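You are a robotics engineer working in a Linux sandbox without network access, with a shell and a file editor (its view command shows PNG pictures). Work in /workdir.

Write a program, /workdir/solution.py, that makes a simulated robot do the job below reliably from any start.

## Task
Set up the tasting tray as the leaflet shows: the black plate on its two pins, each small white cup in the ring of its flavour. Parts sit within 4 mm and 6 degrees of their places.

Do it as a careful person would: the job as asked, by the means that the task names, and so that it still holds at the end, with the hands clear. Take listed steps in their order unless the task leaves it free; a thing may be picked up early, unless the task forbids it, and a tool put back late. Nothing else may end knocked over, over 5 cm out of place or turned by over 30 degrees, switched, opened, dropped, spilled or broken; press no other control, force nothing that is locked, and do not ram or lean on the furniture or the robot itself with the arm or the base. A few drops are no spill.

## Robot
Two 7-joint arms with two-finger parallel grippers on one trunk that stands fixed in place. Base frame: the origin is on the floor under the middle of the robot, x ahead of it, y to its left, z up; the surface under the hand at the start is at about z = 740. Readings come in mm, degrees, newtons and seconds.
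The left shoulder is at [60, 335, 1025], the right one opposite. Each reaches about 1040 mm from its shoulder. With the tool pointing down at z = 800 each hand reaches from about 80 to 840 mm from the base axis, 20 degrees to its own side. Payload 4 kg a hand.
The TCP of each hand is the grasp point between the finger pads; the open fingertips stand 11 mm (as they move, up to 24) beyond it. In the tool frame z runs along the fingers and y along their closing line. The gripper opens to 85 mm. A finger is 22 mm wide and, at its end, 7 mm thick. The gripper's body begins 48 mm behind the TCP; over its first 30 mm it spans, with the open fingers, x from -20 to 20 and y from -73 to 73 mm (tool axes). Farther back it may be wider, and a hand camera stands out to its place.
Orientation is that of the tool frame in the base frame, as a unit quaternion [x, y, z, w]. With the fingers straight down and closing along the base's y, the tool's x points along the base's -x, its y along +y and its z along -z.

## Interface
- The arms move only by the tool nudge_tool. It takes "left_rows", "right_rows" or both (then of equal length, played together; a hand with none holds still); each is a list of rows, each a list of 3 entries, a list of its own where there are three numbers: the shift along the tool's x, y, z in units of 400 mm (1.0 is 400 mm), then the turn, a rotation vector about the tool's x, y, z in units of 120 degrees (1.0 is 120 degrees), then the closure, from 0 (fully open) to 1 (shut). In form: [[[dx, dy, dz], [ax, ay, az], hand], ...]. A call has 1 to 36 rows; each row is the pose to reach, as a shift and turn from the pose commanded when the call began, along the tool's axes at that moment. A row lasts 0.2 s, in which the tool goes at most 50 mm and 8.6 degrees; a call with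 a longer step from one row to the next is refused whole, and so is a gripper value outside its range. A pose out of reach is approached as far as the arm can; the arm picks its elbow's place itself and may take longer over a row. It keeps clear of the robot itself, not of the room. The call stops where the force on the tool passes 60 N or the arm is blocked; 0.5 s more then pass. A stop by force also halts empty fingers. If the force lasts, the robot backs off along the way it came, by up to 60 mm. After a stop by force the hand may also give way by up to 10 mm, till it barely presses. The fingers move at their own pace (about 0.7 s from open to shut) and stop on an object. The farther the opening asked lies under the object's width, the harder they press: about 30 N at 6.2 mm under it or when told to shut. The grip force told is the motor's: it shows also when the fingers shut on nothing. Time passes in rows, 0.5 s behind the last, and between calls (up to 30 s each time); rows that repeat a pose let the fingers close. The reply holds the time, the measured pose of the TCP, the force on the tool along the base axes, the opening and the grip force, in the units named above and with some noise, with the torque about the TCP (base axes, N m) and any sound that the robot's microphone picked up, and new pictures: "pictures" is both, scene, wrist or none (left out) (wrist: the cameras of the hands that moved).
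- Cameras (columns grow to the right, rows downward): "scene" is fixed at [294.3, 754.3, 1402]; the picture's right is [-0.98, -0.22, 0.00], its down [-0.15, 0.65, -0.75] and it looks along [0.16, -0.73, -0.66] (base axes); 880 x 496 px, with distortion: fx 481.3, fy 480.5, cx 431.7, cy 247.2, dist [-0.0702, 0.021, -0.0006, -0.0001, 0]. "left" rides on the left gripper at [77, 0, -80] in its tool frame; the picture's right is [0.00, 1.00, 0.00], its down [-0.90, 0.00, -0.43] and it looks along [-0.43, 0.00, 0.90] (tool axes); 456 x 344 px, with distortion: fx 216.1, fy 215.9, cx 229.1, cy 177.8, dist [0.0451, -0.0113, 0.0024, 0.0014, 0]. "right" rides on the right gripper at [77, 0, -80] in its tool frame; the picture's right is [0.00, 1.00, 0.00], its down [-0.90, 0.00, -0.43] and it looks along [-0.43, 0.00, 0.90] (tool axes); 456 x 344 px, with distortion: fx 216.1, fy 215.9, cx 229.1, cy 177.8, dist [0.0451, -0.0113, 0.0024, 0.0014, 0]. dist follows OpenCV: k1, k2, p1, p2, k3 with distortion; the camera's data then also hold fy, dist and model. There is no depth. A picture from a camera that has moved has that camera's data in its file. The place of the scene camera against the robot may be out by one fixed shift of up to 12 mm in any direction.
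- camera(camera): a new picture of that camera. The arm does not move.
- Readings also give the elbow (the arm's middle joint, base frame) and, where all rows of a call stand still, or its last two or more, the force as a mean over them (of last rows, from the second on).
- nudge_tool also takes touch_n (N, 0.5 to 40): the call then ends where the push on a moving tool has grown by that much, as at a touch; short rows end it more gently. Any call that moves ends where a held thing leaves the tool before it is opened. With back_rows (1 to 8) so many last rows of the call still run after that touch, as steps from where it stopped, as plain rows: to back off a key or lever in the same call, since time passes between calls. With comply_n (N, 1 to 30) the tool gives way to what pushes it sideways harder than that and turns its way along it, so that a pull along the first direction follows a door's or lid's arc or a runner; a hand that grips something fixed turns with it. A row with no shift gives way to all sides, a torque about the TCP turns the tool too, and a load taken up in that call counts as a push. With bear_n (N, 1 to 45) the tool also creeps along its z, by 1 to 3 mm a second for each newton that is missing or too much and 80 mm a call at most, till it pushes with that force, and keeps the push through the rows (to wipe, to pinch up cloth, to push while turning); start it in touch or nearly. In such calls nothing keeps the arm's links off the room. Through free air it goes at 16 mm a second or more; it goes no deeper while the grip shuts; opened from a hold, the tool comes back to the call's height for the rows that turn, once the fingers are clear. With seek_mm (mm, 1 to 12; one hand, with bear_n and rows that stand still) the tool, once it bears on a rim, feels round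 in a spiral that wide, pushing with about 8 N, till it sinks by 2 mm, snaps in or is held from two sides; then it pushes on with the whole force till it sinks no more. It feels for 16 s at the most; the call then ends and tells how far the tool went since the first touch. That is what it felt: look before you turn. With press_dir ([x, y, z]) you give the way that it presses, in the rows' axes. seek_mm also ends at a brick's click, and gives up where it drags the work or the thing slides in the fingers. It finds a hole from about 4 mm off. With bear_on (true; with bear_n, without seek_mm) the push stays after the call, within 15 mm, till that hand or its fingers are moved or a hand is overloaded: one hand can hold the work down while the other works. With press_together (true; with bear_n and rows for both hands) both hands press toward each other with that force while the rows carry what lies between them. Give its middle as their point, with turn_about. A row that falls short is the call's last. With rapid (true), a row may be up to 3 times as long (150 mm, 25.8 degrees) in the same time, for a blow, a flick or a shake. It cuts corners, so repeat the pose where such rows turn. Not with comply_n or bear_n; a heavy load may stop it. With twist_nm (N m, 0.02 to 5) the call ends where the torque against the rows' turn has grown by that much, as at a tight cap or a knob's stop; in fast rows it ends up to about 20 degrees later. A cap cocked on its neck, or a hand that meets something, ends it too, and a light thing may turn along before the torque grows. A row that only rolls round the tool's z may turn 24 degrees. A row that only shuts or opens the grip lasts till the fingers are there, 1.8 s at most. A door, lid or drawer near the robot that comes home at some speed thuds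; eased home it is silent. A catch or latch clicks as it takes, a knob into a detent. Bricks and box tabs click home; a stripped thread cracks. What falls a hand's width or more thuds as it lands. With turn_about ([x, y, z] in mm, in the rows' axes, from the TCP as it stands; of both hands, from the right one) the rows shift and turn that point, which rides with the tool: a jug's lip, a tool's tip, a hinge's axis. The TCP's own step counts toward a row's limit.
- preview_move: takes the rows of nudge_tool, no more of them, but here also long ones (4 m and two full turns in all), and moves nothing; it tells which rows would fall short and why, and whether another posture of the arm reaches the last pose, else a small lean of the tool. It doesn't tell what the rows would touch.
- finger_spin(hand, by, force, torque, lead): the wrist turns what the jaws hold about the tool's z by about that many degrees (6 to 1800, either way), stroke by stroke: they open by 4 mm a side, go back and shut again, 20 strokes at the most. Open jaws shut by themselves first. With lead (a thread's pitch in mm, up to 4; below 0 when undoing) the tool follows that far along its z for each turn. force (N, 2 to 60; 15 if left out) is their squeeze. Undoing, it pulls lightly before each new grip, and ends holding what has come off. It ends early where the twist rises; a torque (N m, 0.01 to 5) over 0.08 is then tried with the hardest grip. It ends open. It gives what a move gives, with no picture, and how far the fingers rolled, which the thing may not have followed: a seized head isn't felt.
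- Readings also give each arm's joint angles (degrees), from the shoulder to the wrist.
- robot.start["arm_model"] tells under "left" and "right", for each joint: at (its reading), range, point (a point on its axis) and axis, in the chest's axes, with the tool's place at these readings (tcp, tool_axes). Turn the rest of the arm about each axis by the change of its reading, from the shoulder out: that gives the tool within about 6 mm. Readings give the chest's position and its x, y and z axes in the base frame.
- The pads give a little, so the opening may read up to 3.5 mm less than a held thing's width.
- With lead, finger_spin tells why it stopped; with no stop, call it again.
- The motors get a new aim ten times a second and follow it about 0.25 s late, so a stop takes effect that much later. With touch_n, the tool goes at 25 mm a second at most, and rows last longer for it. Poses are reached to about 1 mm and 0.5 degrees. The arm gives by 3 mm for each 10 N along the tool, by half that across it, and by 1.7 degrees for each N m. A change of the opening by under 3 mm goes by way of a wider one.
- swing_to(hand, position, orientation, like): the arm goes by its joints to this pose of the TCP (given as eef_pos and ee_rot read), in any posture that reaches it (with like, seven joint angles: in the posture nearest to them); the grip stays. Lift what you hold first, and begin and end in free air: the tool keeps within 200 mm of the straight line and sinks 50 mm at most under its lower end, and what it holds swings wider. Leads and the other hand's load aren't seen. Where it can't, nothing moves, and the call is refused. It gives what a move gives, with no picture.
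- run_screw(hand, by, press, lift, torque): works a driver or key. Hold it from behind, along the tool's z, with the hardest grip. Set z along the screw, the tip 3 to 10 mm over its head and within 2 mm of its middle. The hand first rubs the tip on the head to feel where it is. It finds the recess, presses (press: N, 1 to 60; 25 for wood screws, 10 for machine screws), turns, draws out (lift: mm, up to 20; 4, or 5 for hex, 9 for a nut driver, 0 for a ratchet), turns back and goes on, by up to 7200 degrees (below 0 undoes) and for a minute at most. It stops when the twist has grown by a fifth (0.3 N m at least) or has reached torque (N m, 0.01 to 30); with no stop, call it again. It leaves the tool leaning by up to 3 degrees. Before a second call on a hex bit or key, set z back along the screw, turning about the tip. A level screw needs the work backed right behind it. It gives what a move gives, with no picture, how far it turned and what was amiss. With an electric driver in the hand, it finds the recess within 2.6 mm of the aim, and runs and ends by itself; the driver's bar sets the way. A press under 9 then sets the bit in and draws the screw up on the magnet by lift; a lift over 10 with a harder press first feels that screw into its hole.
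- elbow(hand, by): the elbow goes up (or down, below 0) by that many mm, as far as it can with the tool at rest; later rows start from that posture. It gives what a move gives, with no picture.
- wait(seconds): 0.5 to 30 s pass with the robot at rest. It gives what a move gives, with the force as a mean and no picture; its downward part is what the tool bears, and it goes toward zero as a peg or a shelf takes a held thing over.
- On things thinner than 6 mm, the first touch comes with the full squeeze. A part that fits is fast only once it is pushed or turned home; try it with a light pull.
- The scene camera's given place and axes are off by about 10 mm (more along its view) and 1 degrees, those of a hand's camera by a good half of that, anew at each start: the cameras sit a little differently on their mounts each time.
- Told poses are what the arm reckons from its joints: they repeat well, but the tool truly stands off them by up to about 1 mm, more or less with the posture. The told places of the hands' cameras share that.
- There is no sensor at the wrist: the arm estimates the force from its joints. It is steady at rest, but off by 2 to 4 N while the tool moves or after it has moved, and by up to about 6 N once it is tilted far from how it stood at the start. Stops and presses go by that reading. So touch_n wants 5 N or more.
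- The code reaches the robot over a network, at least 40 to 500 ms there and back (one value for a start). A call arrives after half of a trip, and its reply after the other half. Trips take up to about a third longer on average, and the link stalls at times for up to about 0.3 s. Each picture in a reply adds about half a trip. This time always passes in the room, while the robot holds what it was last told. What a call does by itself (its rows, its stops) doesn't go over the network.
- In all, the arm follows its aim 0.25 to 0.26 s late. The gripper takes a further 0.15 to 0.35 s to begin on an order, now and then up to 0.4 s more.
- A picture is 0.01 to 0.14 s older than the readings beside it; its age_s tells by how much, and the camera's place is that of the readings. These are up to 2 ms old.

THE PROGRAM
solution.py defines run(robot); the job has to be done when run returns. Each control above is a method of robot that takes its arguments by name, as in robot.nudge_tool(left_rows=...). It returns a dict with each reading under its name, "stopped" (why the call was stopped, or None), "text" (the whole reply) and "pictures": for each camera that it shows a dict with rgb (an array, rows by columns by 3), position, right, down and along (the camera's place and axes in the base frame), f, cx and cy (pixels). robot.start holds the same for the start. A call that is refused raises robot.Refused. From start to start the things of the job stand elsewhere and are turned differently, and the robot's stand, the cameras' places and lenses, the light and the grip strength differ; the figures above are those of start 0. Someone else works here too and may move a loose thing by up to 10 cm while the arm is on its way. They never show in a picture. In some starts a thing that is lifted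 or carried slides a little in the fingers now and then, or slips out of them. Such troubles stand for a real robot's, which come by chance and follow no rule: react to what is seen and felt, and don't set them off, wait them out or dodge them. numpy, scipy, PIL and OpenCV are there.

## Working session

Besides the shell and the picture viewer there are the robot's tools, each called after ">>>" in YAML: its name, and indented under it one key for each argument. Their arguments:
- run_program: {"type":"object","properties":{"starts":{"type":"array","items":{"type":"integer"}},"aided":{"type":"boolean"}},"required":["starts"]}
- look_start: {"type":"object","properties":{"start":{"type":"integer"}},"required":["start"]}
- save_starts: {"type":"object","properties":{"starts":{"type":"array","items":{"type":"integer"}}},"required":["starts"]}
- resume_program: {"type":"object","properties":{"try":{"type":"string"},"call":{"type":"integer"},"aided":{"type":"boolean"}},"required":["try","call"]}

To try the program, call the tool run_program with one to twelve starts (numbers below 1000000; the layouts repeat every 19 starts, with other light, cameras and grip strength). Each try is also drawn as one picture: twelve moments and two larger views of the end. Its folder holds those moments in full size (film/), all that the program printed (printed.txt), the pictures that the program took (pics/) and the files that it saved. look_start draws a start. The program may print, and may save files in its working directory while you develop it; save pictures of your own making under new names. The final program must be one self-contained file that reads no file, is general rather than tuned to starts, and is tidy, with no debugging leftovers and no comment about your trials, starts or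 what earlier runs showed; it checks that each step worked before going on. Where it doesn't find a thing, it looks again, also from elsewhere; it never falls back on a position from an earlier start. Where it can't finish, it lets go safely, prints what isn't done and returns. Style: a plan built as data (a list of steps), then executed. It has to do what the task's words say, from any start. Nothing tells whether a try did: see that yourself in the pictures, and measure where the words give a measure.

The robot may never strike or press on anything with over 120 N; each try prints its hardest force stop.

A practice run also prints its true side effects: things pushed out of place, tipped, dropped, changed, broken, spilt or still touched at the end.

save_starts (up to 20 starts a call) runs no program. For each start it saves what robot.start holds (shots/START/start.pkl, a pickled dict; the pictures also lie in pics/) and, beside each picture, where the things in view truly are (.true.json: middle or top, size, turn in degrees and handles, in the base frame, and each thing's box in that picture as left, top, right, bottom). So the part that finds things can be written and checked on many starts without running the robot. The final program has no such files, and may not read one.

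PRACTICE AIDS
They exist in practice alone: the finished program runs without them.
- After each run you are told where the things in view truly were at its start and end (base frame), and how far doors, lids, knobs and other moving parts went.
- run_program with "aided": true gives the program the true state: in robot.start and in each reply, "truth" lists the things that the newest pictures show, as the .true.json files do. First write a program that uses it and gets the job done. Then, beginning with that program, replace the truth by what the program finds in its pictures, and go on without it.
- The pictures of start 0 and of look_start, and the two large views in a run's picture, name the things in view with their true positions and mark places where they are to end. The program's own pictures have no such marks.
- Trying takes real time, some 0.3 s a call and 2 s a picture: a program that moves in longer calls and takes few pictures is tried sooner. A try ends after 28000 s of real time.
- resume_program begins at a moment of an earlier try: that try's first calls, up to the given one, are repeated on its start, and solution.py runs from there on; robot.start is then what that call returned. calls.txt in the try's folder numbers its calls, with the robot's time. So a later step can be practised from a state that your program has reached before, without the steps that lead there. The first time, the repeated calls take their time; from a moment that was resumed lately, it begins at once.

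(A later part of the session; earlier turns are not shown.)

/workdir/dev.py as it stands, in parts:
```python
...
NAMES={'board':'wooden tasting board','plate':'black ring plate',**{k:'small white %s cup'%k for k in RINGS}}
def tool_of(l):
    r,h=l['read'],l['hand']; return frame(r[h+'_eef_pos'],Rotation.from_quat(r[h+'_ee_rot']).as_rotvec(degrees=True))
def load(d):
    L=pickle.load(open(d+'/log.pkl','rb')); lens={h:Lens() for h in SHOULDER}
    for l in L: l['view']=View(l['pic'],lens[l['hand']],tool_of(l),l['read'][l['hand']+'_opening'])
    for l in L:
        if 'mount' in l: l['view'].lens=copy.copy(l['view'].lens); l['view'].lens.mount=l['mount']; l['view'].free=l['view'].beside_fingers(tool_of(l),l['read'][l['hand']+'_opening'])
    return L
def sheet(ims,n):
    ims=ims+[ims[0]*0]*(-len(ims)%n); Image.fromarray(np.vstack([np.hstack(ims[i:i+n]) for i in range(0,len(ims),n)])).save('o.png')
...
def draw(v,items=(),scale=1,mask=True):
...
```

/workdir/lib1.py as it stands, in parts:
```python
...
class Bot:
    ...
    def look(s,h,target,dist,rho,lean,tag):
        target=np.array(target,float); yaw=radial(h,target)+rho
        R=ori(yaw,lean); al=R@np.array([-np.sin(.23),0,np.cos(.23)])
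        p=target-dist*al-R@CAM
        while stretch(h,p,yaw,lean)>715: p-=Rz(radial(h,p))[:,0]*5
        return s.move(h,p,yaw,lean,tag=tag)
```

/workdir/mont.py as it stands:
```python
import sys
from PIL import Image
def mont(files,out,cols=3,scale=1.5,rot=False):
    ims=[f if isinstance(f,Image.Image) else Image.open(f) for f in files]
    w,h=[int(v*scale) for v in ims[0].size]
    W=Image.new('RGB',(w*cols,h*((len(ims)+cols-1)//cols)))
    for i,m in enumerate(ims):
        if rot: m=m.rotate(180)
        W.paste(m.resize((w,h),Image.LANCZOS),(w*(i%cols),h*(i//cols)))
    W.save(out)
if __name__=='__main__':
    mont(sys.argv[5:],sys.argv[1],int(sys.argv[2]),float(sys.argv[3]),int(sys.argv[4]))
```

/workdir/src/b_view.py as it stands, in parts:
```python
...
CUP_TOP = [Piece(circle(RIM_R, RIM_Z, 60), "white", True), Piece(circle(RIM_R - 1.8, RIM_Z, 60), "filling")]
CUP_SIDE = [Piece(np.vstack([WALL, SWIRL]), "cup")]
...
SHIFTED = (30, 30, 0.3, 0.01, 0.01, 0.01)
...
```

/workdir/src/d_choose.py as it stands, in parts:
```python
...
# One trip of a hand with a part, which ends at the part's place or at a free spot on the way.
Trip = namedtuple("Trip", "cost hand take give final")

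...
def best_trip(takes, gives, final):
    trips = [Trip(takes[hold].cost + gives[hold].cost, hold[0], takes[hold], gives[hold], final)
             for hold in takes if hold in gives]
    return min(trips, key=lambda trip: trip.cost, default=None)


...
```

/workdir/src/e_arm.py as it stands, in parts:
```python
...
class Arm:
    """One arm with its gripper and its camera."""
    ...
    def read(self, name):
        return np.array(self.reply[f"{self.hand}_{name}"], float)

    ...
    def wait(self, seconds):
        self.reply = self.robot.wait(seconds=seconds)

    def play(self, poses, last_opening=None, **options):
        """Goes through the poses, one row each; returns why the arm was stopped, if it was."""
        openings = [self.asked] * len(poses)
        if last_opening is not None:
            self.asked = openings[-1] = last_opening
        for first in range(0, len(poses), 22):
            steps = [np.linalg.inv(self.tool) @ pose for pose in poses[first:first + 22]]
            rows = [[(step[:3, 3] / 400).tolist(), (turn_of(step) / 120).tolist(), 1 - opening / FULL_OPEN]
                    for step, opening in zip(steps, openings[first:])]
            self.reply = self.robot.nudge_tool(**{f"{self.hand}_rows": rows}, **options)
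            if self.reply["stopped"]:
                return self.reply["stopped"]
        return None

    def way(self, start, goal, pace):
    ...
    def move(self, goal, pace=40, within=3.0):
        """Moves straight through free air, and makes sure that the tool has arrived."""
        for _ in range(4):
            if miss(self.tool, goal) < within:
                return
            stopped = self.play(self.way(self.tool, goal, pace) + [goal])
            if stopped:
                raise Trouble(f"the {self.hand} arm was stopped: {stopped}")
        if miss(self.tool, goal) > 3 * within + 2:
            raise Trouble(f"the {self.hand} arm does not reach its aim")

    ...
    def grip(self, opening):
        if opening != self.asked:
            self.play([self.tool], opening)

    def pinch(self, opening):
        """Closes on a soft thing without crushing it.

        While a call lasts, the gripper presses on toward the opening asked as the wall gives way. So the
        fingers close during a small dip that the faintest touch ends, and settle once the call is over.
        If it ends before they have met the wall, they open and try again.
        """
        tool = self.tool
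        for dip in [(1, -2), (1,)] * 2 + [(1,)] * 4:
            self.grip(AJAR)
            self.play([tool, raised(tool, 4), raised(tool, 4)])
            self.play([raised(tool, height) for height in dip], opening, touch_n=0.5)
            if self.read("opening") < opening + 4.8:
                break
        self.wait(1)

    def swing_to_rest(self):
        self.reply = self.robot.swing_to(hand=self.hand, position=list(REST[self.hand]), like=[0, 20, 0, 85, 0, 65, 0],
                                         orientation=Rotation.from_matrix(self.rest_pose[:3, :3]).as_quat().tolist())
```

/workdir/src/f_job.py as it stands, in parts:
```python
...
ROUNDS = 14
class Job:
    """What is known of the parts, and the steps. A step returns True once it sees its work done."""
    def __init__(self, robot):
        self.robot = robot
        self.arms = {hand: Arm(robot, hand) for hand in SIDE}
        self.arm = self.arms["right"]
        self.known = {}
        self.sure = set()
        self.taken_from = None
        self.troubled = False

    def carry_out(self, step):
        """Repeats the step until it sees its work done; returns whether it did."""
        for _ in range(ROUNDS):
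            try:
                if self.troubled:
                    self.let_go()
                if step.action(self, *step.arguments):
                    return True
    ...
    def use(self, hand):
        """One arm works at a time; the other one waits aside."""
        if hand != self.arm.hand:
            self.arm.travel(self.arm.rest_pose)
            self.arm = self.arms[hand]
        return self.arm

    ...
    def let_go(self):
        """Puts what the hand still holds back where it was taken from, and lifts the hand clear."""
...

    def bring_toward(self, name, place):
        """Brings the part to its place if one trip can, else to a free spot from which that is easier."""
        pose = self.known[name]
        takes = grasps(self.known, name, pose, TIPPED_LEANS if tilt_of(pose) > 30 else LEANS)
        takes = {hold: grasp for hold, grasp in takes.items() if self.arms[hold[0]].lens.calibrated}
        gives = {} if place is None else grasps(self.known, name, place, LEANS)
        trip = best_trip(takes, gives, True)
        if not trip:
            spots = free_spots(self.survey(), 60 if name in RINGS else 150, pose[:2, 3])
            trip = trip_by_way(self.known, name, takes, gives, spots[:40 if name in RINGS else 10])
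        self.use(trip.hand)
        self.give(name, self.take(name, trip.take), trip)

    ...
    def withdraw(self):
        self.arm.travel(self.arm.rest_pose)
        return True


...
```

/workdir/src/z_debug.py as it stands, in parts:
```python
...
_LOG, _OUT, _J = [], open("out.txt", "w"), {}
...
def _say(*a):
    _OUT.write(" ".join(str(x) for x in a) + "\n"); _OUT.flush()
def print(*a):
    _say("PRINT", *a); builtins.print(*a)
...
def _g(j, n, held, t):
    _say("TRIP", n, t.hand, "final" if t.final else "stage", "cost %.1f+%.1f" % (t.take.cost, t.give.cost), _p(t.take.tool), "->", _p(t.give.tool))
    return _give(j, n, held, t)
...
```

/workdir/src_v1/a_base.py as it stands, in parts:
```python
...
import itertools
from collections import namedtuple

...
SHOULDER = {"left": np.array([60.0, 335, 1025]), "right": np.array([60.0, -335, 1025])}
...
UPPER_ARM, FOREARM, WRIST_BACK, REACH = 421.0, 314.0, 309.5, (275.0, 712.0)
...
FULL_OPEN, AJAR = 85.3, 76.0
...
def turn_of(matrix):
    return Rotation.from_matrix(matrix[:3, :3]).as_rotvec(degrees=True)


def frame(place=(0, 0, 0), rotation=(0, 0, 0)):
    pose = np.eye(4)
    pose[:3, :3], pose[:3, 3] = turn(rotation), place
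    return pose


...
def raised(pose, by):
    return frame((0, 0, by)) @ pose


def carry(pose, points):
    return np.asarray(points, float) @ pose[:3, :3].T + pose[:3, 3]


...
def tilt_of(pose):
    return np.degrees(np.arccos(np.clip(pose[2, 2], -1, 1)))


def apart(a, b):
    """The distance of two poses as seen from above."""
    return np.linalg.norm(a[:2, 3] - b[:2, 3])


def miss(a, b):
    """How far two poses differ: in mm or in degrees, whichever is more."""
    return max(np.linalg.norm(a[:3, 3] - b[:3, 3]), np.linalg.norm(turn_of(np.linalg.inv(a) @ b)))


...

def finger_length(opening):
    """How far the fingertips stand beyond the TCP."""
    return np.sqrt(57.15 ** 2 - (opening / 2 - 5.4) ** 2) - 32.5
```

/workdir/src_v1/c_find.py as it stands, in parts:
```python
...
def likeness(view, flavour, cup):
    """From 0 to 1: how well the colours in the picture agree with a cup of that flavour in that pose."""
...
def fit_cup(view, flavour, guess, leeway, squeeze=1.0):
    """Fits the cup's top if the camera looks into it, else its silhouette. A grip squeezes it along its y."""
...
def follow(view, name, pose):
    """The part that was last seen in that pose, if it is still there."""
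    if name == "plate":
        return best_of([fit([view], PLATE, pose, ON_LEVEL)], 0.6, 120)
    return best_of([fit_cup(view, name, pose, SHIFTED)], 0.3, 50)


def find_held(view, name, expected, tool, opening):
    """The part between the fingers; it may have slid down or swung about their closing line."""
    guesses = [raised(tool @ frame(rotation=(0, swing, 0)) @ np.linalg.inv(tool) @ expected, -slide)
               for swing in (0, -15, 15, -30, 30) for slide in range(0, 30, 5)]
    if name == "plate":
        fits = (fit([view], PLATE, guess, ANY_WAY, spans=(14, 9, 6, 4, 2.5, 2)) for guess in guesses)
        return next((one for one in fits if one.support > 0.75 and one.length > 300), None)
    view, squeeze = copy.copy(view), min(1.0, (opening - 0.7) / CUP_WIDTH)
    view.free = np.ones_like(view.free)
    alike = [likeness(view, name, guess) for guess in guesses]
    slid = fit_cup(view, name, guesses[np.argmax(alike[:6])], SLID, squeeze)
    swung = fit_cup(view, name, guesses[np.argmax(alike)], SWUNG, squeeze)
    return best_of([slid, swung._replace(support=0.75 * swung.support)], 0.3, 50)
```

View /workdir/o.png

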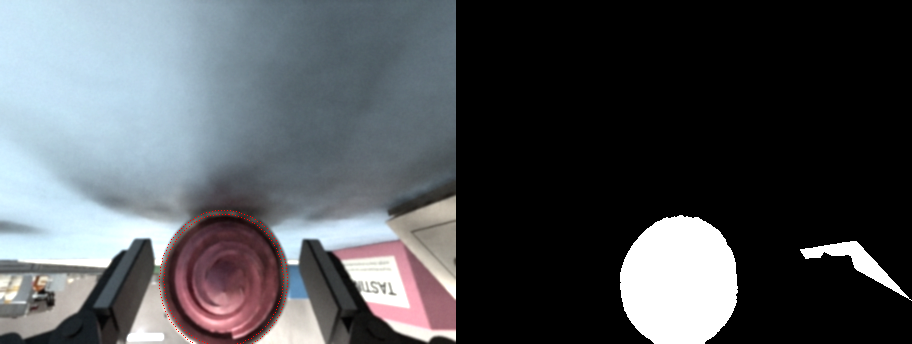

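```bash
cd /workdir; python3 - <<'E'
import re
def sub(f,a,b):
    s=open(f).read(); assert s.count(a)==1,(f,a,s.count(a)); open(f,'w').write(s.replace(a,b))
sub('src/a_base.py','from collections import namedtuple','from collections import Counter, namedtuple')
sub('src/a_base.py','''def finger_length(opening):''','''def within_reach(hand, tool):
    """The pose, drawn toward the shoulder if it would overstretch the arm."""
    to_wrist = carry(tool, (0, 0, -WRIST_BACK)) - SHOULDER[hand]
    return frame(min(0, REACH[1] / np.linalg.norm(to_wrist) - 1) * to_wrist * (1, 1, 0)) @ tool


def finger_length(opening):''')
sub('src/e_arm.py','''        for first in range(0, len(poses), 22):
            steps = [np.linalg.inv(self.tool) @ pose for pose in poses[first:first + 22]]
            rows = [[(step[:3, 3] / 400).tolist(), (turn_of(step) / 120).tolist(), 1 - opening / FULL_OPEN]
                    for step, opening in zip(steps, openings[first:])]
            self.reply = self.robot.nudge_tool(**{f"{self.hand}_rows": rows}, **options)
            if self.reply["stopped"]:
                return self.reply["stopped"]
        return None
''','''        rows = [[(step[:3, 3] / 400).tolist(), (turn_of(step) / 120).tolist(), 1 - opening / FULL_OPEN]
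                for step, opening in zip(np.linalg.inv(self.tool) @ poses, openings)]
        self.reply = self.robot.nudge_tool(**{f"{self.hand}_rows": rows}, **options)
        return self.reply["stopped"]
''')
sub('src/e_arm.py','''        for _ in range(4):
            if miss(self.tool, goal) < within:
                return
            stopped = self.play(self.way(self.tool, goal, pace) + [goal])
''','''        for _ in range(5):
            if miss(self.tool, goal) < within:
                return
            way = [within_reach(self.hand, pose) for pose in self.way(self.tool, goal, pace)[:-1]]
            stopped = self.play((way + [goal, goal])[:22])
''')
sub('src/e_arm.py','''        If it ends before they have met the wall, they open and try again.
        """
        tool = self.tool
        for dip in [(1, -2), (1,)] * 2 + [(1,)] * 4:
            self.grip(AJAR)
            self.play([tool, raised(tool, 4), raised(tool, 4)])
            self.play([raised(tool, height) for height in dip], opening, touch_n=0.5)
            if self.read("opening") < opening + 4.8:
''','''        If it ends before they have a hold on the wall, they open and try again with more of a head start.
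        """
        tool = self.tool
        for start, dip in [(AJAR, (1, -2))] * 2 + [(start, (1,)) for start in (76, 76, 71, 71, 66, 66, 62, 62, 62, 62)]:
            self.grip(start)
            self.play([tool, raised(tool, 4), raised(tool, 4)])
            self.play([raised(tool, height) for height in dip], opening, touch_n=0.5)
            if self.read("opening") < opening + 4.1:
''')
sub('src/c_find.py','fit_cup(view, name, pose, SHIFTED)], 0.3, 50)','fit_cup(view, name, pose, SHIFTED)], 0.2, 50)')
sub('src/c_find.py','swung.support)], 0.3, 50)','swung.support)], 0.2, 50)')
sub('src/f_job.py','''        self.taken_from = None
        self.troubled = False

    def carry_out(self, step):
        """Repeats the step until it sees its work done; returns whether it did."""
        for _ in range(ROUNDS):
            try:
                if self.troubled:
                    self.let_go()
''','''        self.tried = Counter()
        self.taken_from = None
        self.troubled = False

    def carry_out(self, step):
        """Repeats the step until it sees its work done; returns whether it did."""
        for count in range(1, ROUNDS + 1):
            try:
                if self.troubled:
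                    self.let_go()
                    if count % 4 == 0:
                        self.start_afresh()
''')
sub('src/f_job.py','''    def bring_toward(self, name, place):''','''    def start_afresh(self):
        """Brings the arm back to its first posture, and trusts no earlier look."""
        self.withdraw()
        self.arm.swing_to_rest()
        self.sure.clear()

    def bring_toward(self, name, place):''')
sub('src/f_job.py','''        takes = {hold: grasp for hold, grasp in takes.items() if self.arms[hold[0]].lens.calibrated}
''','''        takes = {hold: grasp._replace(cost=grasp.cost + self.tried[name, hold] ** 2 / 2)
                 for hold, grasp in takes.items() if self.arms[hold[0]].lens.calibrated}
''')
sub('src/f_job.py','''        self.use(trip.hand)
''','''        self.tried[name, trip.hold] += 1
        self.use(trip.hold[0])
''')
sub('src/d_choose.py','"cost hand take give final"','"cost hold take give final"')
sub('src/d_choose.py','gives[hold].cost, hold[0], takes','gives[hold].cost, hold, takes')
sub('src/z_debug.py','n, t.hand, "final"','n, t.hold, "final"')
E
cat > exp/drop.py <<'E'

# practice only: lets go of parts on the way
_rng=np.random.default_rng(); _todo={}
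def _g2(j,n,held,t,_o=Job.give):
    _J['name']=n; _J['final']=t.final
    try: return _o(j,n,held,t)
    finally: _J['name']=None
Job.give=_g2
def _pl2(a,poses,last=None,_o=Arm.play,**k):
    n=_J.get('name')
    if n and _J['final'] and not k and last is None and len(poses)>5 and apart(a.tool,poses[-1])>80 and a.holds and _todo.setdefault(n,_rng.random()<P_DROP[n=='plate']):
        _todo[n]=False
        i=int(_rng.uniform(*WHEN)*len(poses)); poses=poses[:i+4]
        ops=[a.asked]*i+[a.read('opening')+10]*4
        rows=[[(s[:3,3]/400).tolist(),(turn_of(s)/120).tolist(),1-o/FULL_OPEN] for s,o in zip(np.linalg.inv(a.tool)@poses,ops)]
        a.reply=a.robot.nudge_tool(**{a.hand+'_rows':rows}); a.wait(0.5)
        _say('DROP',n,i); return 'dropped on purpose'
    return _o(a,poses,last,**k)
Arm.play=_pl2
P_DROP=(0.6,0.4); WHEN=(0.05,0.9)
E
./mk.sh src/z_debug.py exp/drop.py
cat > sm.sh <<'E'
#!/bin/sh
for d in /workdir/runs/$1_start*; do echo "== $d"; grep "PRINT\|DROP\|stage\|Error\|END" $d/out.txt | sed 's/PRINT //; s/put the //; s/ in its ring//; s/; the commanded.*//; s/\[array.*//; s/the \(left\|right\) arm was stopped: //' | cut -c1-150 | uniq -c; done
E
chmod +x sm.sh
```

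```text
1159 solution.py
```

>>> run_program:
  starts: [6,1,2,4,9,12]
  aided: true

```text
start 6: the program ran to its end; ended at 865 s after 416 calls; force stops 0; side effects: none; picture: runs/040_start6/film.png
truly, at the start (base frame, mm): wooden tasting board middle [583.0, 168.0, 767.0], turned -92.0 degrees; black ring plate middle [519.0, 531.0, 761.0], turned -128.0 degrees; small white chocolate cup middle [493.0, -14.0, 779.0], turned 146.0 degrees; small white strawberry cup middle [700.0, -220.0, 780.0], turned -112.0 degrees; small white green tea cup middle [355.0, -94.0, 781.0], turned -53.0 degrees; small white mango cup middle [534.0, -134.0, 782.0], turned -97.0 degrees; spoon carton middle [870.0, -260.0, 770.0], turned -96.0 degrees; leaflet middle [836.0, 122.0, 873.0], turned -83.0 degrees
truly, at the end (base frame, mm): wooden tasting board middle [583.0, 167.0, 767.0], turned -92.0 degrees; black ring plate middle [583.0, 167.0, 801.0], turned -92.0 degrees; small white chocolate cup middle [635.0, 215.0, 795.0], turned -76.0 degrees; small white strawberry cup middle [632.0, 115.0, 796.0], turned 85.0 degrees; small white green tea cup middle [536.0, 219.0, 797.0], turned -4.0 degrees; small white mango cup middle [530.0, 119.0, 798.0], turned -21.0 degrees; black draw lever middle [554.0, -760.0, 812.0], turned -90.0 degrees; steel draw valve middle [490.0, -760.0, 770.0], turned -90.0 degrees; cream draw lever middle [554.0, -820.0, 812.0], turned -90.0 degrees
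put the chocolate cup in its ring: the left arm was stopped: dropped on purpose
put the strawberry cup in its ring: it has moved
put the strawberry cup in its ring: the right arm was stopped: dropped on purpose
put the green tea cup in its ring: the left arm was stopped: stopped in row 7 (left hand): the held thing left the tool; the commanded pose is now the measured one
put the green tea cup in its ring: the left arm does not reach its aim
put the mango cup in its ring: the right arm was stopped: dropped on purpose
The tray is set.

start 1: the program ran to its end; ended at 593 s after 295 calls; force stops 0; side effects: none; picture: runs/040_start1/film.png
truly, at the start (base frame, mm): wooden tasting board middle [684.0, 129.0, 767.0], turned -115.0 degrees; black ring plate middle [610.0, 473.0, 761.0], turned -8.0 degrees; small white chocolate cup middle [481.0, 116.0, 779.0], turned -93.0 degrees; small white strawberry cup middle [724.0, -246.0, 780.0], turned -29.0 degrees; small white green tea cup middle [623.0, -296.0, 781.0], turned -169.0 degrees; small white mango cup middle [788.0, -119.0, 782.0], turned -151.0 degrees
truly, at the end (base frame, mm): wooden tasting board middle [684.0, 129.0, 767.0], turned -115.0 degrees; black ring plate middle [683.0, 129.0, 801.0], turned -115.0 degrees; small white chocolate cup middle [751.0, 155.0, 795.0], turned -80.0 degrees; small white strawberry cup middle [708.0, 63.0, 796.0], turned 20.0 degrees; small white green tea cup middle [660.0, 196.0, 797.0], turned 102.0 degrees; small white mango cup middle [615.0, 105.0, 798.0], turned -91.0 degrees
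put the chocolate cup in its ring: the left arm was stopped: dropped on purpose
put the green tea cup in its ring: the left arm was stopped: dropped on purpose
put the mango cup in its ring: the right arm was stopped: dropped on purpose
The tray is set.

start 2: the program ran to its end; ended at 741 s after 307 calls; force stops 0; side effects: none; picture: runs/040_start2/film.png
truly, at the start (base frame, mm): wooden tasting board middle [546.0, 241.0, 767.0], turned -11.0 degrees; black ring plate middle [651.0, 521.0, 761.0], turned -2.0 degrees; small white chocolate cup middle [752.0, -187.0, 779.0], turned 154.0 degrees; small white strawberry cup middle [592.0, 10.0, 780.0], turned -3.0 degrees; small white green tea cup middle [769.0, 39.0, 781.0], turned -104.0 degrees; small white mango cup middle [768.0, 236.0, 782.0], turned 134.0 degrees
truly, at the end (base frame, mm): wooden tasting board middle [546.0, 241.0, 767.0], turned -11.0 degrees; black ring plate middle [546.0, 241.0, 801.0], turned -12.0 degrees; small white chocolate cup middle [506.0, 300.0, 795.0], turned -137.0 degrees; small white strawberry cup middle [604.0, 280.0, 796.0], turned 16.0 degrees; small white green tea cup middle [676.0, 152.0, 766.0], turned -142.0 degrees; small white mango cup middle [768.0, 236.0, 782.0], turned 134.0 degrees; black draw lever middle [654.0, -710.0, 812.0], turned -90.0 degrees; steel draw valve middle [590.0, -710.0, 770.0], turned -90.0 degrees; cream draw lever middle [654.0, -770.0, 812.0], turned -90.0 degrees; steel draw valve middle [590.0, -770.0, 770.0], turned -90.0 degrees
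put the plate on its pins: the left arm was stopped: dropped on purpose
put the green tea cup in its ring: the left arm was stopped: dropped on purpose
put the green tea cup in its ring: it is no longer safely in the fingers
put the green tea cup in its ring: no hand can take it where it is
put the green tea cup in its ring: no hand can take it where it is
put the green tea cup in its ring: no hand can take it where it is
put the green tea cup in its ring: no hand can take it where it is
put the green tea cup in its ring: no hand can take it where it is
put the green tea cup in its ring: no hand can take it where it is
put the green tea cup in its ring: no hand can take it where it is
put the green tea cup in its ring: no hand can take it where it is
put the green tea cup in its ring: no hand can take it where it is
put the green tea cup in its ring: no hand can take it where it is
put the green tea cup in its ring: no hand can take it where it is
put the green tea cup in its ring: no hand can take it where it is
Not done: put the green tea cup in its ring; put the mango cup in its ring; check the tray

start 4: the program ran to its end; ended at 786 s after 335 calls; force stops 0; side effects: none; picture: runs/040_start4/film.png
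truly, at the start (base frame, mm): wooden tasting board middle [680.0, 81.0, 767.0], turned -128.0 degrees; black ring plate middle [818.0, 386.0, 761.0], turned 57.0 degrees; small white chocolate cup middle [604.0, -379.0, 779.0], turned -134.0 degrees; small white strawberry cup middle [781.0, -363.0, 780.0], turned -161.0 degrees; small white green tea cup middle [754.0, -217.0, 781.0], turned 40.0 degrees; small white mango cup middle [536.0, -170.0, 782.0], turned -154.0 degrees
truly, at the end (base frame, mm): wooden tasting board middle [680.0, 81.0, 767.0], turned -128.0 degrees; black ring plate middle [681.0, 80.0, 801.0], turned -128.0 degrees; small white chocolate cup middle [725.0, -74.0, 765.0], turned 165.0 degrees; small white strawberry cup middle [781.0, -363.0, 780.0], turned -161.0 degrees; small white green tea cup middle [754.0, -217.0, 781.0], turned 40.0 degrees; small white mango cup middle [536.0, -170.0, 782.0], turned -154.0 degrees
put the plate on its pins: the left arm was stopped: stopped in row 8 (left hand): the held thing left the tool; the commanded pose is now the measured one
put the plate on its pins: it is no longer safely in the fingers
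put the plate on its pins: the left arm was stopped: dropped on purpose
put the chocolate cup in its ring: the right arm was stopped: dropped on purpose
put the chocolate cup in its ring: no hand can take it where it is
put the chocolate cup in its ring: no hand can take it where it is
put the chocolate cup in its ring: no hand can take it where it is
put the chocolate cup in its ring: no hand can take it where it is
put the chocolate cup in its ring: no hand can take it where it is
put the chocolate cup in its ring: no hand can take it where it is
put the chocolate cup in its ring: no hand can take it where it is
put the chocolate cup in its ring: no hand can take it where it is
put the chocolate cup in its ring: no hand can take it where it is
put the chocolate cup in its ring: no hand can take it where it is
put the chocolate cup in its ring: no hand can take it where it is
put the chocolate cup in its ring: no hand can take it where it is
put the chocolate cup in its ring: no hand can take it where it is
Not done: put the chocolate cup in its ring; put the strawberry cup in its ring; put the green tea cup in its ring; put the mango cup in its ring; check the tray

start 9: the program ran to its end; ended at 658 s after 222 calls; force stops 0; side effects: none; picture: runs/040_start9/film.png
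truly, at the start (base frame, mm): wooden tasting board middle [461.0, 255.0, 767.0], turned 4.0 degrees; black ring plate middle [533.0, 529.0, 761.0], turned -46.0 degrees; small white chocolate cup middle [781.0, -76.0, 779.0], turned 175.0 degrees; small white strawberry cup middle [425.0, 1.0, 780.0], turned -69.0 degrees; small white green tea cup middle [736.0, 179.0, 781.0], turned -168.0 degrees; small white mango cup middle [566.0, 71.0, 782.0], turned 50.0 degrees
truly, at the end (base frame, mm): wooden tasting board middle [461.0, 255.0, 767.0], turned 4.0 degrees; black ring plate middle [461.0, 256.0, 801.0], turned 3.0 degrees; small white chocolate cup middle [597.0, 153.0, 765.0], turned -180.0 degrees; small white strawberry cup middle [425.0, 1.0, 780.0], turned -69.0 degrees; small white green tea cup middle [736.0, 179.0, 781.0], turned -168.0 degrees; small white mango cup middle [566.0, 71.0, 782.0], turned 50.0 degrees; black draw lever middle [604.0, -660.0, 812.0], turned -90.0 degrees; steel draw valve middle [540.0, -660.0, 770.0], turned -90.0 degrees; cream draw lever middle [604.0, -720.0, 812.0], turned -90.0 degrees; steel draw valve middle [540.0, -720.0, 770.0], turned -90.0 degrees; green drying board middle [540.0, -720.0, 750.0], turned -90.0 degrees; brown draw lever middle [604.0, -780.0, 812.0], turned -90.0 degrees; steel draw valve middle [540.0, -780.0, 770.0], turned -90.0 degrees
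put the chocolate cup in its ring: the right arm was stopped: dropped on purpose
put the chocolate cup in its ring: no hand can take it where it is
put the chocolate cup in its ring: no hand can take it where it is
put the chocolate cup in its ring: no hand can take it where it is
put the chocolate cup in its ring: no hand can take it where it is
put the chocolate cup in its ring: no hand can take it where it is
put the chocolate cup in its ring: no hand can take it where it is
put the chocolate cup in its ring: no hand can take it where it is
put the chocolate cup in its ring: no hand can take it where it is
put the chocolate cup in its ring: no hand can take it where it is
put the chocolate cup in its ring: no hand can take it where it is
put the chocolate cup in its ring: no hand can take it where it is
put the chocolate cup in its ring: no hand can take it where it is
put the chocolate cup in its ring: no hand can take it where it is
Not done: put the chocolate cup in its ring; put the strawberry cup in its ring; put the green tea cup in its ring; put the mango cup in its ring; check the tray

start 12: the program ran to its end; ended at 926 s after 398 calls; force stops 0; side effects: none; picture: runs/040_start12/film.png
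truly, at the start (base frame, mm): wooden tasting board middle [570.0, 222.0, 767.0], turned 85.0 degrees; black ring plate middle [594.0, 614.0, 761.0], turned 3.0 degrees; small white chocolate cup middle [525.0, -22.0, 779.0], turned 86.0 degrees; small white strawberry cup middle [376.0, 64.0, 780.0], turned -1.0 degrees; small white green tea cup middle [552.0, 61.0, 781.0], turned 159.0 degrees; small white mango cup middle [365.0, 318.0, 782.0], turned -50.0 degrees; leaflet middle [855.0, 190.0, 873.0], turned -89.0 degrees
truly, at the end (base frame, mm): wooden tasting board middle [570.0, 222.0, 767.0], turned 85.0 degrees; black ring plate middle [571.0, 222.0, 801.0], turned 85.0 degrees; small white chocolate cup middle [516.0, 178.0, 795.0], turned -178.0 degrees; small white strawberry cup middle [526.0, 277.0, 796.0], turned -123.0 degrees; small white green tea cup middle [615.0, 168.0, 797.0], turned -138.0 degrees; small white mango cup middle [625.0, 267.0, 798.0], turned 130.0 degrees; black draw lever middle [554.0, -660.0, 812.0], turned -90.0 degrees; steel draw valve middle [490.0, -660.0, 770.0], turned -90.0 degrees; cream draw lever middle [554.0, -720.0, 812.0], turned -90.0 degrees; steel draw valve middle [490.0, -720.0, 770.0], turned -90.0 degrees; brown draw lever middle [554.0, -780.0, 812.0], turned -90.0 degrees; green drying board middle [490.0, -720.0, 750.0], turned -90.0 degrees; steel draw valve middle [490.0, -780.0, 770.0], turned -90.0 degrees
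put the plate on its pins: the left arm was stopped: dropped on purpose
put the strawberry cup in its ring: the left arm was stopped: dropped on purpose
put the mango cup in its ring: the left arm was stopped: dropped on purpose
put the mango cup in its ring: the right arm was stopped: stopped in row 20 (right hand): the held thing left the tool; the commanded pose is now the measured one
put the mango cup in its ring: the left arm was stopped: stopped in row 9 (left hand): the held thing left the tool; the commanded pose is now the measured one
put the mango cup in its ring: it has moved
put the mango cup in its ring: it has moved
put the mango cup in its ring: the left arm was stopped: stopped in row 8 (left hand): the held thing left the tool; the commanded pose is now the measured one
put the mango cup in its ring: the left arm was stopped: stopped in row 8 (left hand): the held thing left the tool; the commanded pose is now the measured one
The tray is set.
```

```bash
cd /workdir; ./sm.sh 040
```

```text
== /workdir/runs/040_start1
      1 DROP chocolate 5
      1 chocolate cup: dropped on purpose
      1 DROP green tea 15
      1 green tea cup: dropped on purpose
      1 DROP mango 10
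      1 mango cup: dropped on purpose
      1 The tray is set.
      1 END cpu 119 
== /workdir/runs/040_start12
      1 DROP plate 8
      1 plate on its pins: dropped on purpose
      1 DROP strawberry 10
      1 strawberry cup: dropped on purpose
      1 DROP mango 5
      1 mango cup: dropped on purpose
      1 TRIP mango ('right', 40) stage cost 9.9+8.7 [422.2 301.9 766.6] y-5 t139.0 -> [421.3 439.  788.4] y-105 t140.0
      1 mango cup: stopped in row 20 (right hand): the held thing left the tool
      1 mango cup: stopped in row 9 (left hand): the held thing left the tool
      2 mango cup: it has moved
      1 TRIP mango ('left', 50) stage cost 5.5+13.9 [368.6 282.4 767.4] y-100 t149.0 -> [478.3   6.3 789.4] y-135 t130.0
      1 mango cup: stopped in row 8 (left hand): the held thing left the tool
      1 TRIP mango ('right', 40) stage cost 9.0+9.3 [453.6 -47.2 766.6] y76 t139.0 -> [528.   61.1 788.4] y-90 t140.0
      1 mango cup: stopped in row 8 (left hand): the held thing left the tool
      1 The tray is set.
      1 END cpu 270 
== /workdir/runs/040_start2
      1 DROP plate 4
      1 plate on its pins: dropped on purpose
      1 DROP green tea 7
      1 green tea cup: dropped on purpose
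      1 TRIP green tea ('left', 80) stage cost 1.3+0.9 [686.8 130.7 765.2] y168 t179.0 -> [528.   65.3 765.2] y90 t179.0
      1 green tea cup: it is no longer safely in the fingers
     12 green tea cup: no hand can take it where it is
      1 Not done: green tea cup; put the mango cup in its ring; check the tray
      1 END cpu 219 
== /workdir/runs/040_start4
      1 TRIP plate ('left', 20, 90) stage cost 3.6+4.2 [820.1 385.4 774.5] y147 t160.0 -> [582.  485.3 774.5] y90 t160.0
      1 plate on its pins: stopped in row 8 (left hand): the held thing left the tool
      1 TRIP plate ('left', 20, 105) stage cost 3.7+4.4 [820.9 387.9 774.8] y162 t159.8 -> [582.7 485.4 774.5] y105 t160.0
      1 plate on its pins: it is no longer safely in the fingers
      1 DROP plate 16
      1 plate on its pins: dropped on purpose
      1 DROP chocolate 11
      1 chocolate cup: dropped on purpose
     13 chocolate cup: no hand can take it where it is
      1 Not done: chocolate cup; put the strawberry cup in its ring; put the green tea cup in its ring; put the mango cup in its ring; check the tray
      1 END cpu 280 
== /workdir/runs/040_start6
      1 DROP chocolate 4
      1 chocolate cup: dropped on purpose
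      1 strawberry cup: it has moved
      1 DROP strawberry 6
      1 strawberry cup: dropped on purpose
      1 TRIP strawberry ('right', 80) stage cost 4.0+2.5 [611.4   1.6 765.2] y-67 t179.0 -> [ 690.  -150.7  765.2] y90 t179.0
      1 TRIP strawberry ('right', 40) stage cost 8.7+9.1 [ 691.4 -145.6  766.6] y88 t139.0 -> [636.    7.1 788.4] y-90 t140.0
      1 green tea cup: stopped in row 7 (left hand): the held thing left the tool
      1 TRIP green tea ('left', 50) stage cost 9.0+13.7 [402.  -41.9 767.4] y-142 t149.0 -> [ 371.9 -158.4  789.4] y-165 t130.0
      1 green tea cup: the left arm does not reach its aim
      1 DROP mango 10
      1 mango cup: dropped on purpose
      1 The tray is set.
      1 END cpu 203 
== /workdir/runs/040_start9
      1 DROP chocolate 10
      1 chocolate cup: dropped on purpose
     13 chocolate cup: no hand can take it where it is
      1 Not done: chocolate cup; put the strawberry cup in its ring; put the green tea cup in its ring; put the mango cup in its ring; check the tray
      1 END cpu 242 
```

```bash
cd /workdir; python3 - <<'E'
import glob,re
for f in sorted(glob.glob('runs/0[123]*/out.txt')):
    t=open(f).read().split('\n')
    if not any('TRIP' in l for l in t): continue
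    ev=[]
    for i,l in enumerate(t):
        if 'PRINT' in l and ('left the tool' in l or 'no longer' in l or 'slipped' in l):
            trip=[x for x in t[:i] if 'TRIP' in x][-1]; j=max(k for k in range(i) if 'TRIP' in t[k])
            npic=sum('check_hold' in x for x in t[j:i]); n=trip.split()[1][:5]
            nxt=[x for x in t[i:] if n in x and 'truetilt' in x]
            ev.append('%s@%d/%s>%s'%(n,npic,(re.findall('row (\d+)',l)or['-'])[0],re.findall('truetilt (\S+)',nxt[0])[0] if nxt else '?'))
    print(f[5:-8].replace('_start',':'),*ev,end=' | ')
E
cat > t.py <<'E'
from dev import *
ims=[]
for d,n in (('2','green tea'),('4','chocolate'),('9','chocolate')):
    L=load('runs/040_start'+d)
    i=[i for i,l in enumerate(L) if 'look_at' in l['tag']][-1]; ims.append(draw(L[i]['view'],mask=False))
    if d=='2': ims+= [draw(l['view'],mask=False) for l in L if 'take' in l['tag'] or 'hold' in l['tag']][-3:]
sheet(ims,3)
E
python3 t.py; grep -A12 "TRIP green tea ('left', 80" runs/040_start2/out.txt | cut -c1-200 | head -8;  grep -B4 -A6 "TRIP mango.*stage" runs/040_start12/out.txt | grep "TRIP\|held\|pinch" | cut -c1-200
```

```text
019:0 | 019:12 plate@1/9>0 | 020:0 | 020:1 straw@0/8>0 straw@0/3>0 | 020:13 straw@0/9>81 green@0/8>0 | 020:4 | 022:107 plate@1/9>0 | 022:11 | 022:118 | 022:14 | 022:16 | 022:17 | 022:2 | 022:3 | 022:5 | 022:7 plate@0/8>0 green@0/2>0 | 022:8 | 022:9 | 036:1 | 036:107 | 036:14 | 036:3 plate@0/7>0 | 036:6 straw@1/7>81 | 036:7 plate@0/8>0 mango@1/9>0 | TRIP green tea ('left', 80) stage cost 1.3+0.9 [686.8 130.7 765.2] y168 t179.0 -> [528.   65.3 765.2] y90 t179.0
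 pic 50 give/check_hold l T340
   find_held green tea none op49.6 f0.1
PRINT put the green tea cup in its ring: it is no longer safely in the fingers
 pic 51 locate/look_at l T347
   find_cup straw s0.60 l249 [605.8 281.3 757. ] y-1 t0.0 err [1.8 1.3 2. ] yaw -0.0 truetilt 0
   find_cup green s0.59 l195 [702.1 120.2 759. ] y129 t81.0 err [ 0.8 -0.1 -0.6] yaw -0.0 truetilt 81
   find_cup mango s0.80 l243 [769.7 236.5 740. ] y-1 t0.0 err [ 1.7  0.5 -1. ] yaw -0.0 truetilt 0
   pinch ask 49.7 is 51.6 f8.0
TRIP mango ('right', 40) stage cost 9.9+8.7 [422.2 301.9 766.6] y-5 t139.0 -> [421.3 439.  788.4] y-105 t140.0
   find_held mango s0.52 l276 [468.3 297.9 871.1] y-5 t81.0 err [-2.1  0.3  1.5] yaw 0.0 truetilt 80 op51.6 f9.1 moved [-0.9  0.   1. ] top [ 3.1  0.1 -6.8]
PRINT put the mango cup in its ring: the right arm was stopped: stopped in row 20 (right hand): the held thing left the tool; the commanded pose is now the measured one
   pinch ask 49.7 is 52.0 f8.5
TRIP mango ('left', 50) stage cost 5.5+13.9 [368.6 282.4 767.4] y-100 t149.0 -> [478.3   6.3 789.4] y-135 t130.0
   find_held mango s0.38 l231 [362.8 238.1 854.6] y-100 t81.0 err [1.6 4.1 3.1] yaw 0.0 truetilt 81 op52.0 f8.6 moved [2.  5.8 2.7] top [ 9.   0.9 -4.3]
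   find_held mango s0.80 l333 [474.1   3.7 829. ] y-135 t0.1 err [-0.8 -0.4  1. ] yaw 0.0 truetilt 2 op52.0 f8.9 moved [ 0.1  1.9 -4.2] top [ 6.7 -0.4 -0.4]
PRINT put the mango cup in its ring: the left arm was stopped: stopped in row 8 (left hand): the held thing left the tool; the commanded pose is now the measured one
   pinch ask 49.7 is 52.0 f9.4
TRIP mango ('right', 40) stage cost 9.0+9.3 [453.6 -47.2 766.6] y76 t139.0 -> [528.   61.1 788.4] y-90 t140.0
   find_held mango s0.64 l294 [461.   -3.  852.8] y76 t81.0 err [-1.5 -1.4  1.3] yaw -0.0 truetilt 81 op52.0 f9.7 moved [-1.8  0.2  0.6] top [ 4.9  1.2 -2.2]
   find_held mango s0.75 l298 [526.9  56.5 832.3] y-90 t0.4 err [-0.3 -0.7  1.3] yaw -0.0 truetilt 1 op52.0 f9.3 moved [-1.8 -0.5 -1.2] top [ 3.8 -0.6 -1.7]
   find_held mango s0.75 l328 [527.5  55.4 751.9] y-90 t0.2 err [-0.4 -1.4  0.9] yaw -0.0 truetilt 0 op52.0 f9.4 moved [-0.1 -0.2 -0.3] top [ 3.4 -0.7 -1.6]<stdin>:11: SyntaxWarning: invalid escape sequence '\d'
<stdin>:11: SyntaxWarning: invalid escape sequence '\S'
```

View /workdir/o.png

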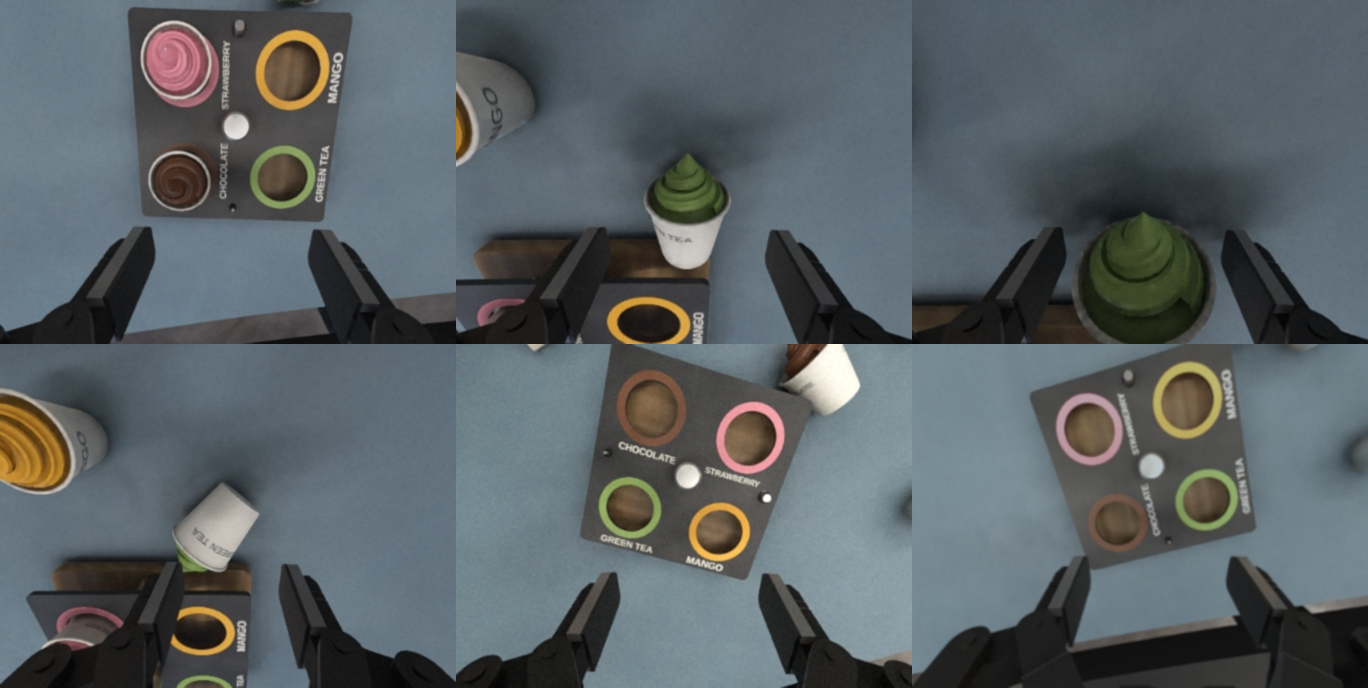

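```bash
cd /workdir; grep -A14 "TRIP green tea ('left', 50" runs/040_start6/out.txt | cut -c1-170; echo; grep -B7 "mango cup in its ring: it has moved" runs/040_start12/out.txt | grep -v "straw\|choco\|green" | cut -c1-150; cat runs/040_start*/out.txt | grep "dip\|pinch" | awk '{printf "%s ", ($1=="dip")? $2":"$3 : "=>"$5"/"$6"\n"}' | cut -c1-150 | sed 's/\/0\.[0-9]//g'
```

```text
TRIP green tea ('left', 50) stage cost 9.0+13.7 [402.  -41.9 767.4] y-142 t149.0 -> [ 371.9 -158.4  789.4] y-165 t130.0
 pic 80 give/check_hold l T565
   find_held green s0.50 l258 [365.8 -71.5 854.7] y-142 t81.0 err [2.7 0.5 2.1] yaw -0.0 truetilt 81 op52.9 f6.8 moved [3.1 2.8 2. ] top [ 7.1  0.8 -3.1]
 pic 81 give/check_hold l T572
   find_held green s0.79 l369 [ 367.2 -159.   829.2] y-165 t0.2 err [-0.9 -1.   0.2] yaw -0.0 truetilt 0 op52.9 f6.6 moved [ 0.9  0.5 -2.8] top [ 5.6  0.5 -0.6]
 pic 82 give/check_hold l T577
   find_held green s0.80 l381 [ 366.1 -160.   751.7] y-165 t0.1 err [-0.9 -1.   0.7] yaw -0.0 truetilt 0 op52.9 f7.2 moved [ 0.4 -0.   0. ] top [ 5.8  0.6 -0.3]
   lower left 1.6 side 0.2 None F[-0.8 -0.5  7.5]
 pic 83 locate/look_at r T592
   find_cup green s0.75 l354 [ 367.2 -158.6  740. ] y-6 t0.0 err [0.2 1.4 0. ] yaw 0.0 truetilt 0
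   follow plate none
PRINT put the green tea cup in its ring: the left arm does not reach its aim
 pic 84 locate/look_at r T620
   find_cup green s0.75 l354 [ 366.8 -158.8  740. ] y-5 t0.0 err [-0.2  1.2  0. ] yaw 0.0 truetilt 0
 pic 85 locate/look_at l T629

 pic 76 bring_toward/survey r T528
 pic 77 bring_toward/survey r T532
 pic 78 bring_toward/take l T549
   follow mango none
PRINT put the mango cup in its ring: it has moved
--
 pic 82 bring_toward/survey r T583
 pic 83 bring_toward/survey r T588
 pic 84 bring_toward/take l T609
   follow mango none
PRINT put the mango cup in its ring: it has moved
2:54.9/10.2 =>53.6/f9.8
 2:76.4 2:76.4 1:54.3/8.5 =>54.3/f12.6
 2:76.4 2:76.4 1:54.1/15.8 1:55.1/15.6 1:52.0/6.7 =>51.5/f6.7
 2:52.8/10.7 =>52.0/f12.0
 2:76.4 2:57.2/2.4 1:52.5/7.0 =>51.5/f10.0
 2:75.9 2:54.3/13.7 1:53.6/11.9 =>51.5/f9.1
 2:75.9 2:75.9 1:54.1/13.3 1:52.5/7.3 =>51.5/f9.9
 2:54.8/9.0 =>54.5/f11.7
 2:54.8/13.8 2:52.8/8.9 =>52.4/f10.0
 2:53.6/10.7 =>51.6/f9.4
 2:52.4/8.3 =>52.0/f10.0
 2:52.8/8.6 =>52.0/f8.6
 2:52.4/5.8 =>51.6/f8.0
 2:52.8/9.9 =>52.4/f9.1
 2:53.6/9.1 =>52.0/f8.5
 2:52.8/9.2 =>52.0/f9.4
 2:55.5/16.4 2:53.2/8.8 =>52.4/f9.8
 2:53.2/10.5 =>52.0/f9.7
 2:55.2/7.3 =>55.2/f6.4
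 2:52.8/6.7 =>52.4/f5.9
 2:53.5/7.0 =>53.2/f7.6
 2:54.0/8.4 2:52.8/6.8 =>52.8/f5.7
 2:56.0/10.9 2:54.5/13.7 =>54.5/f11.0
 2:55.1/8.4 =>55.1/f8.9
 2:55.6/8.8 2:55.1/7.5 =>55.1/f9.1
 2:54.8/12.1 2:55.6/14.1 1:53.2/9.4 =>52.9/f6.4
 2:52.9/6.0 =>52.4/f6.4
 2:53.7/9.4 =>52.4/f6.8
 2:53.7/8.5 =>52.9/f7.2
 2:53.2/8.2 =>53.2/f7.7
 2:54.3/8.9 2:75.6 1:52.9/6.6 =>52.9/f6.7
 2:54.3/11.2 2:75.6 1:53.2/8.4 =>52.9/f8.9
 2:75.9 2:54.8/10.8 1:55.1/11.7 1:55.1/11.3 1:53.2/6.7 =>52.4/f8.0
 2:75.9 2:53.2/6.8 =>52.9/f8.3
 2:55.1/10.9 =>54.3/f12.1
 
```

```bash
cd /workdir; cat > t.py <<'E'
from dev import *
L=load('runs/040_start12'); ims=[]
for i in [i for i,l in enumerate(L) if 'take' in l['tag'] and i>=78][:3]:
    v=L[i]['view']; p=L[i]['known']['mango']; f=fit_cup(v,'mango',p,SHIFTED); print(i,f.support,f.length,likeness(v,'mango',f.pose),p[:3,3],tilt_of(p),carry(p,(0,0,41)),L[i]['truth'][NAMES['mango']]['centre'],tool_of(L[i])[:3,3],tilt_of(tool_of(L[i])))
    ims.append(draw(v,[(p,CUP_TOP+CUP_SIDE)],1,False))
sheet(ims,3)
E
python3 t.py
```

```text
78 0.0 34.470253 0.0 [396.66 243.97 805.03] 80.99999072663162 [404.48 283.7  811.44] [369.0, 275.0, 766.0] [369.7 282.3 837.1] 140.8923413047768
84 0.013615801851277353 15.0485 0.2687239961021976 [379.09 238.42 784.27] 84.60494465884052 [384.67 278.85 788.12] [369.0, 275.0, 766.0] [371.9 280.6 839.4] 140.9685169316464
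90 0.042759702774305325 39.120068 0.4033308314269406 [377.28 238.   782.1 ] 83.89370219616576 [383.16 278.34 786.46] [369.0, 275.0, 766.0] [368.2 282.6 827.3] 149.11576448248945
```

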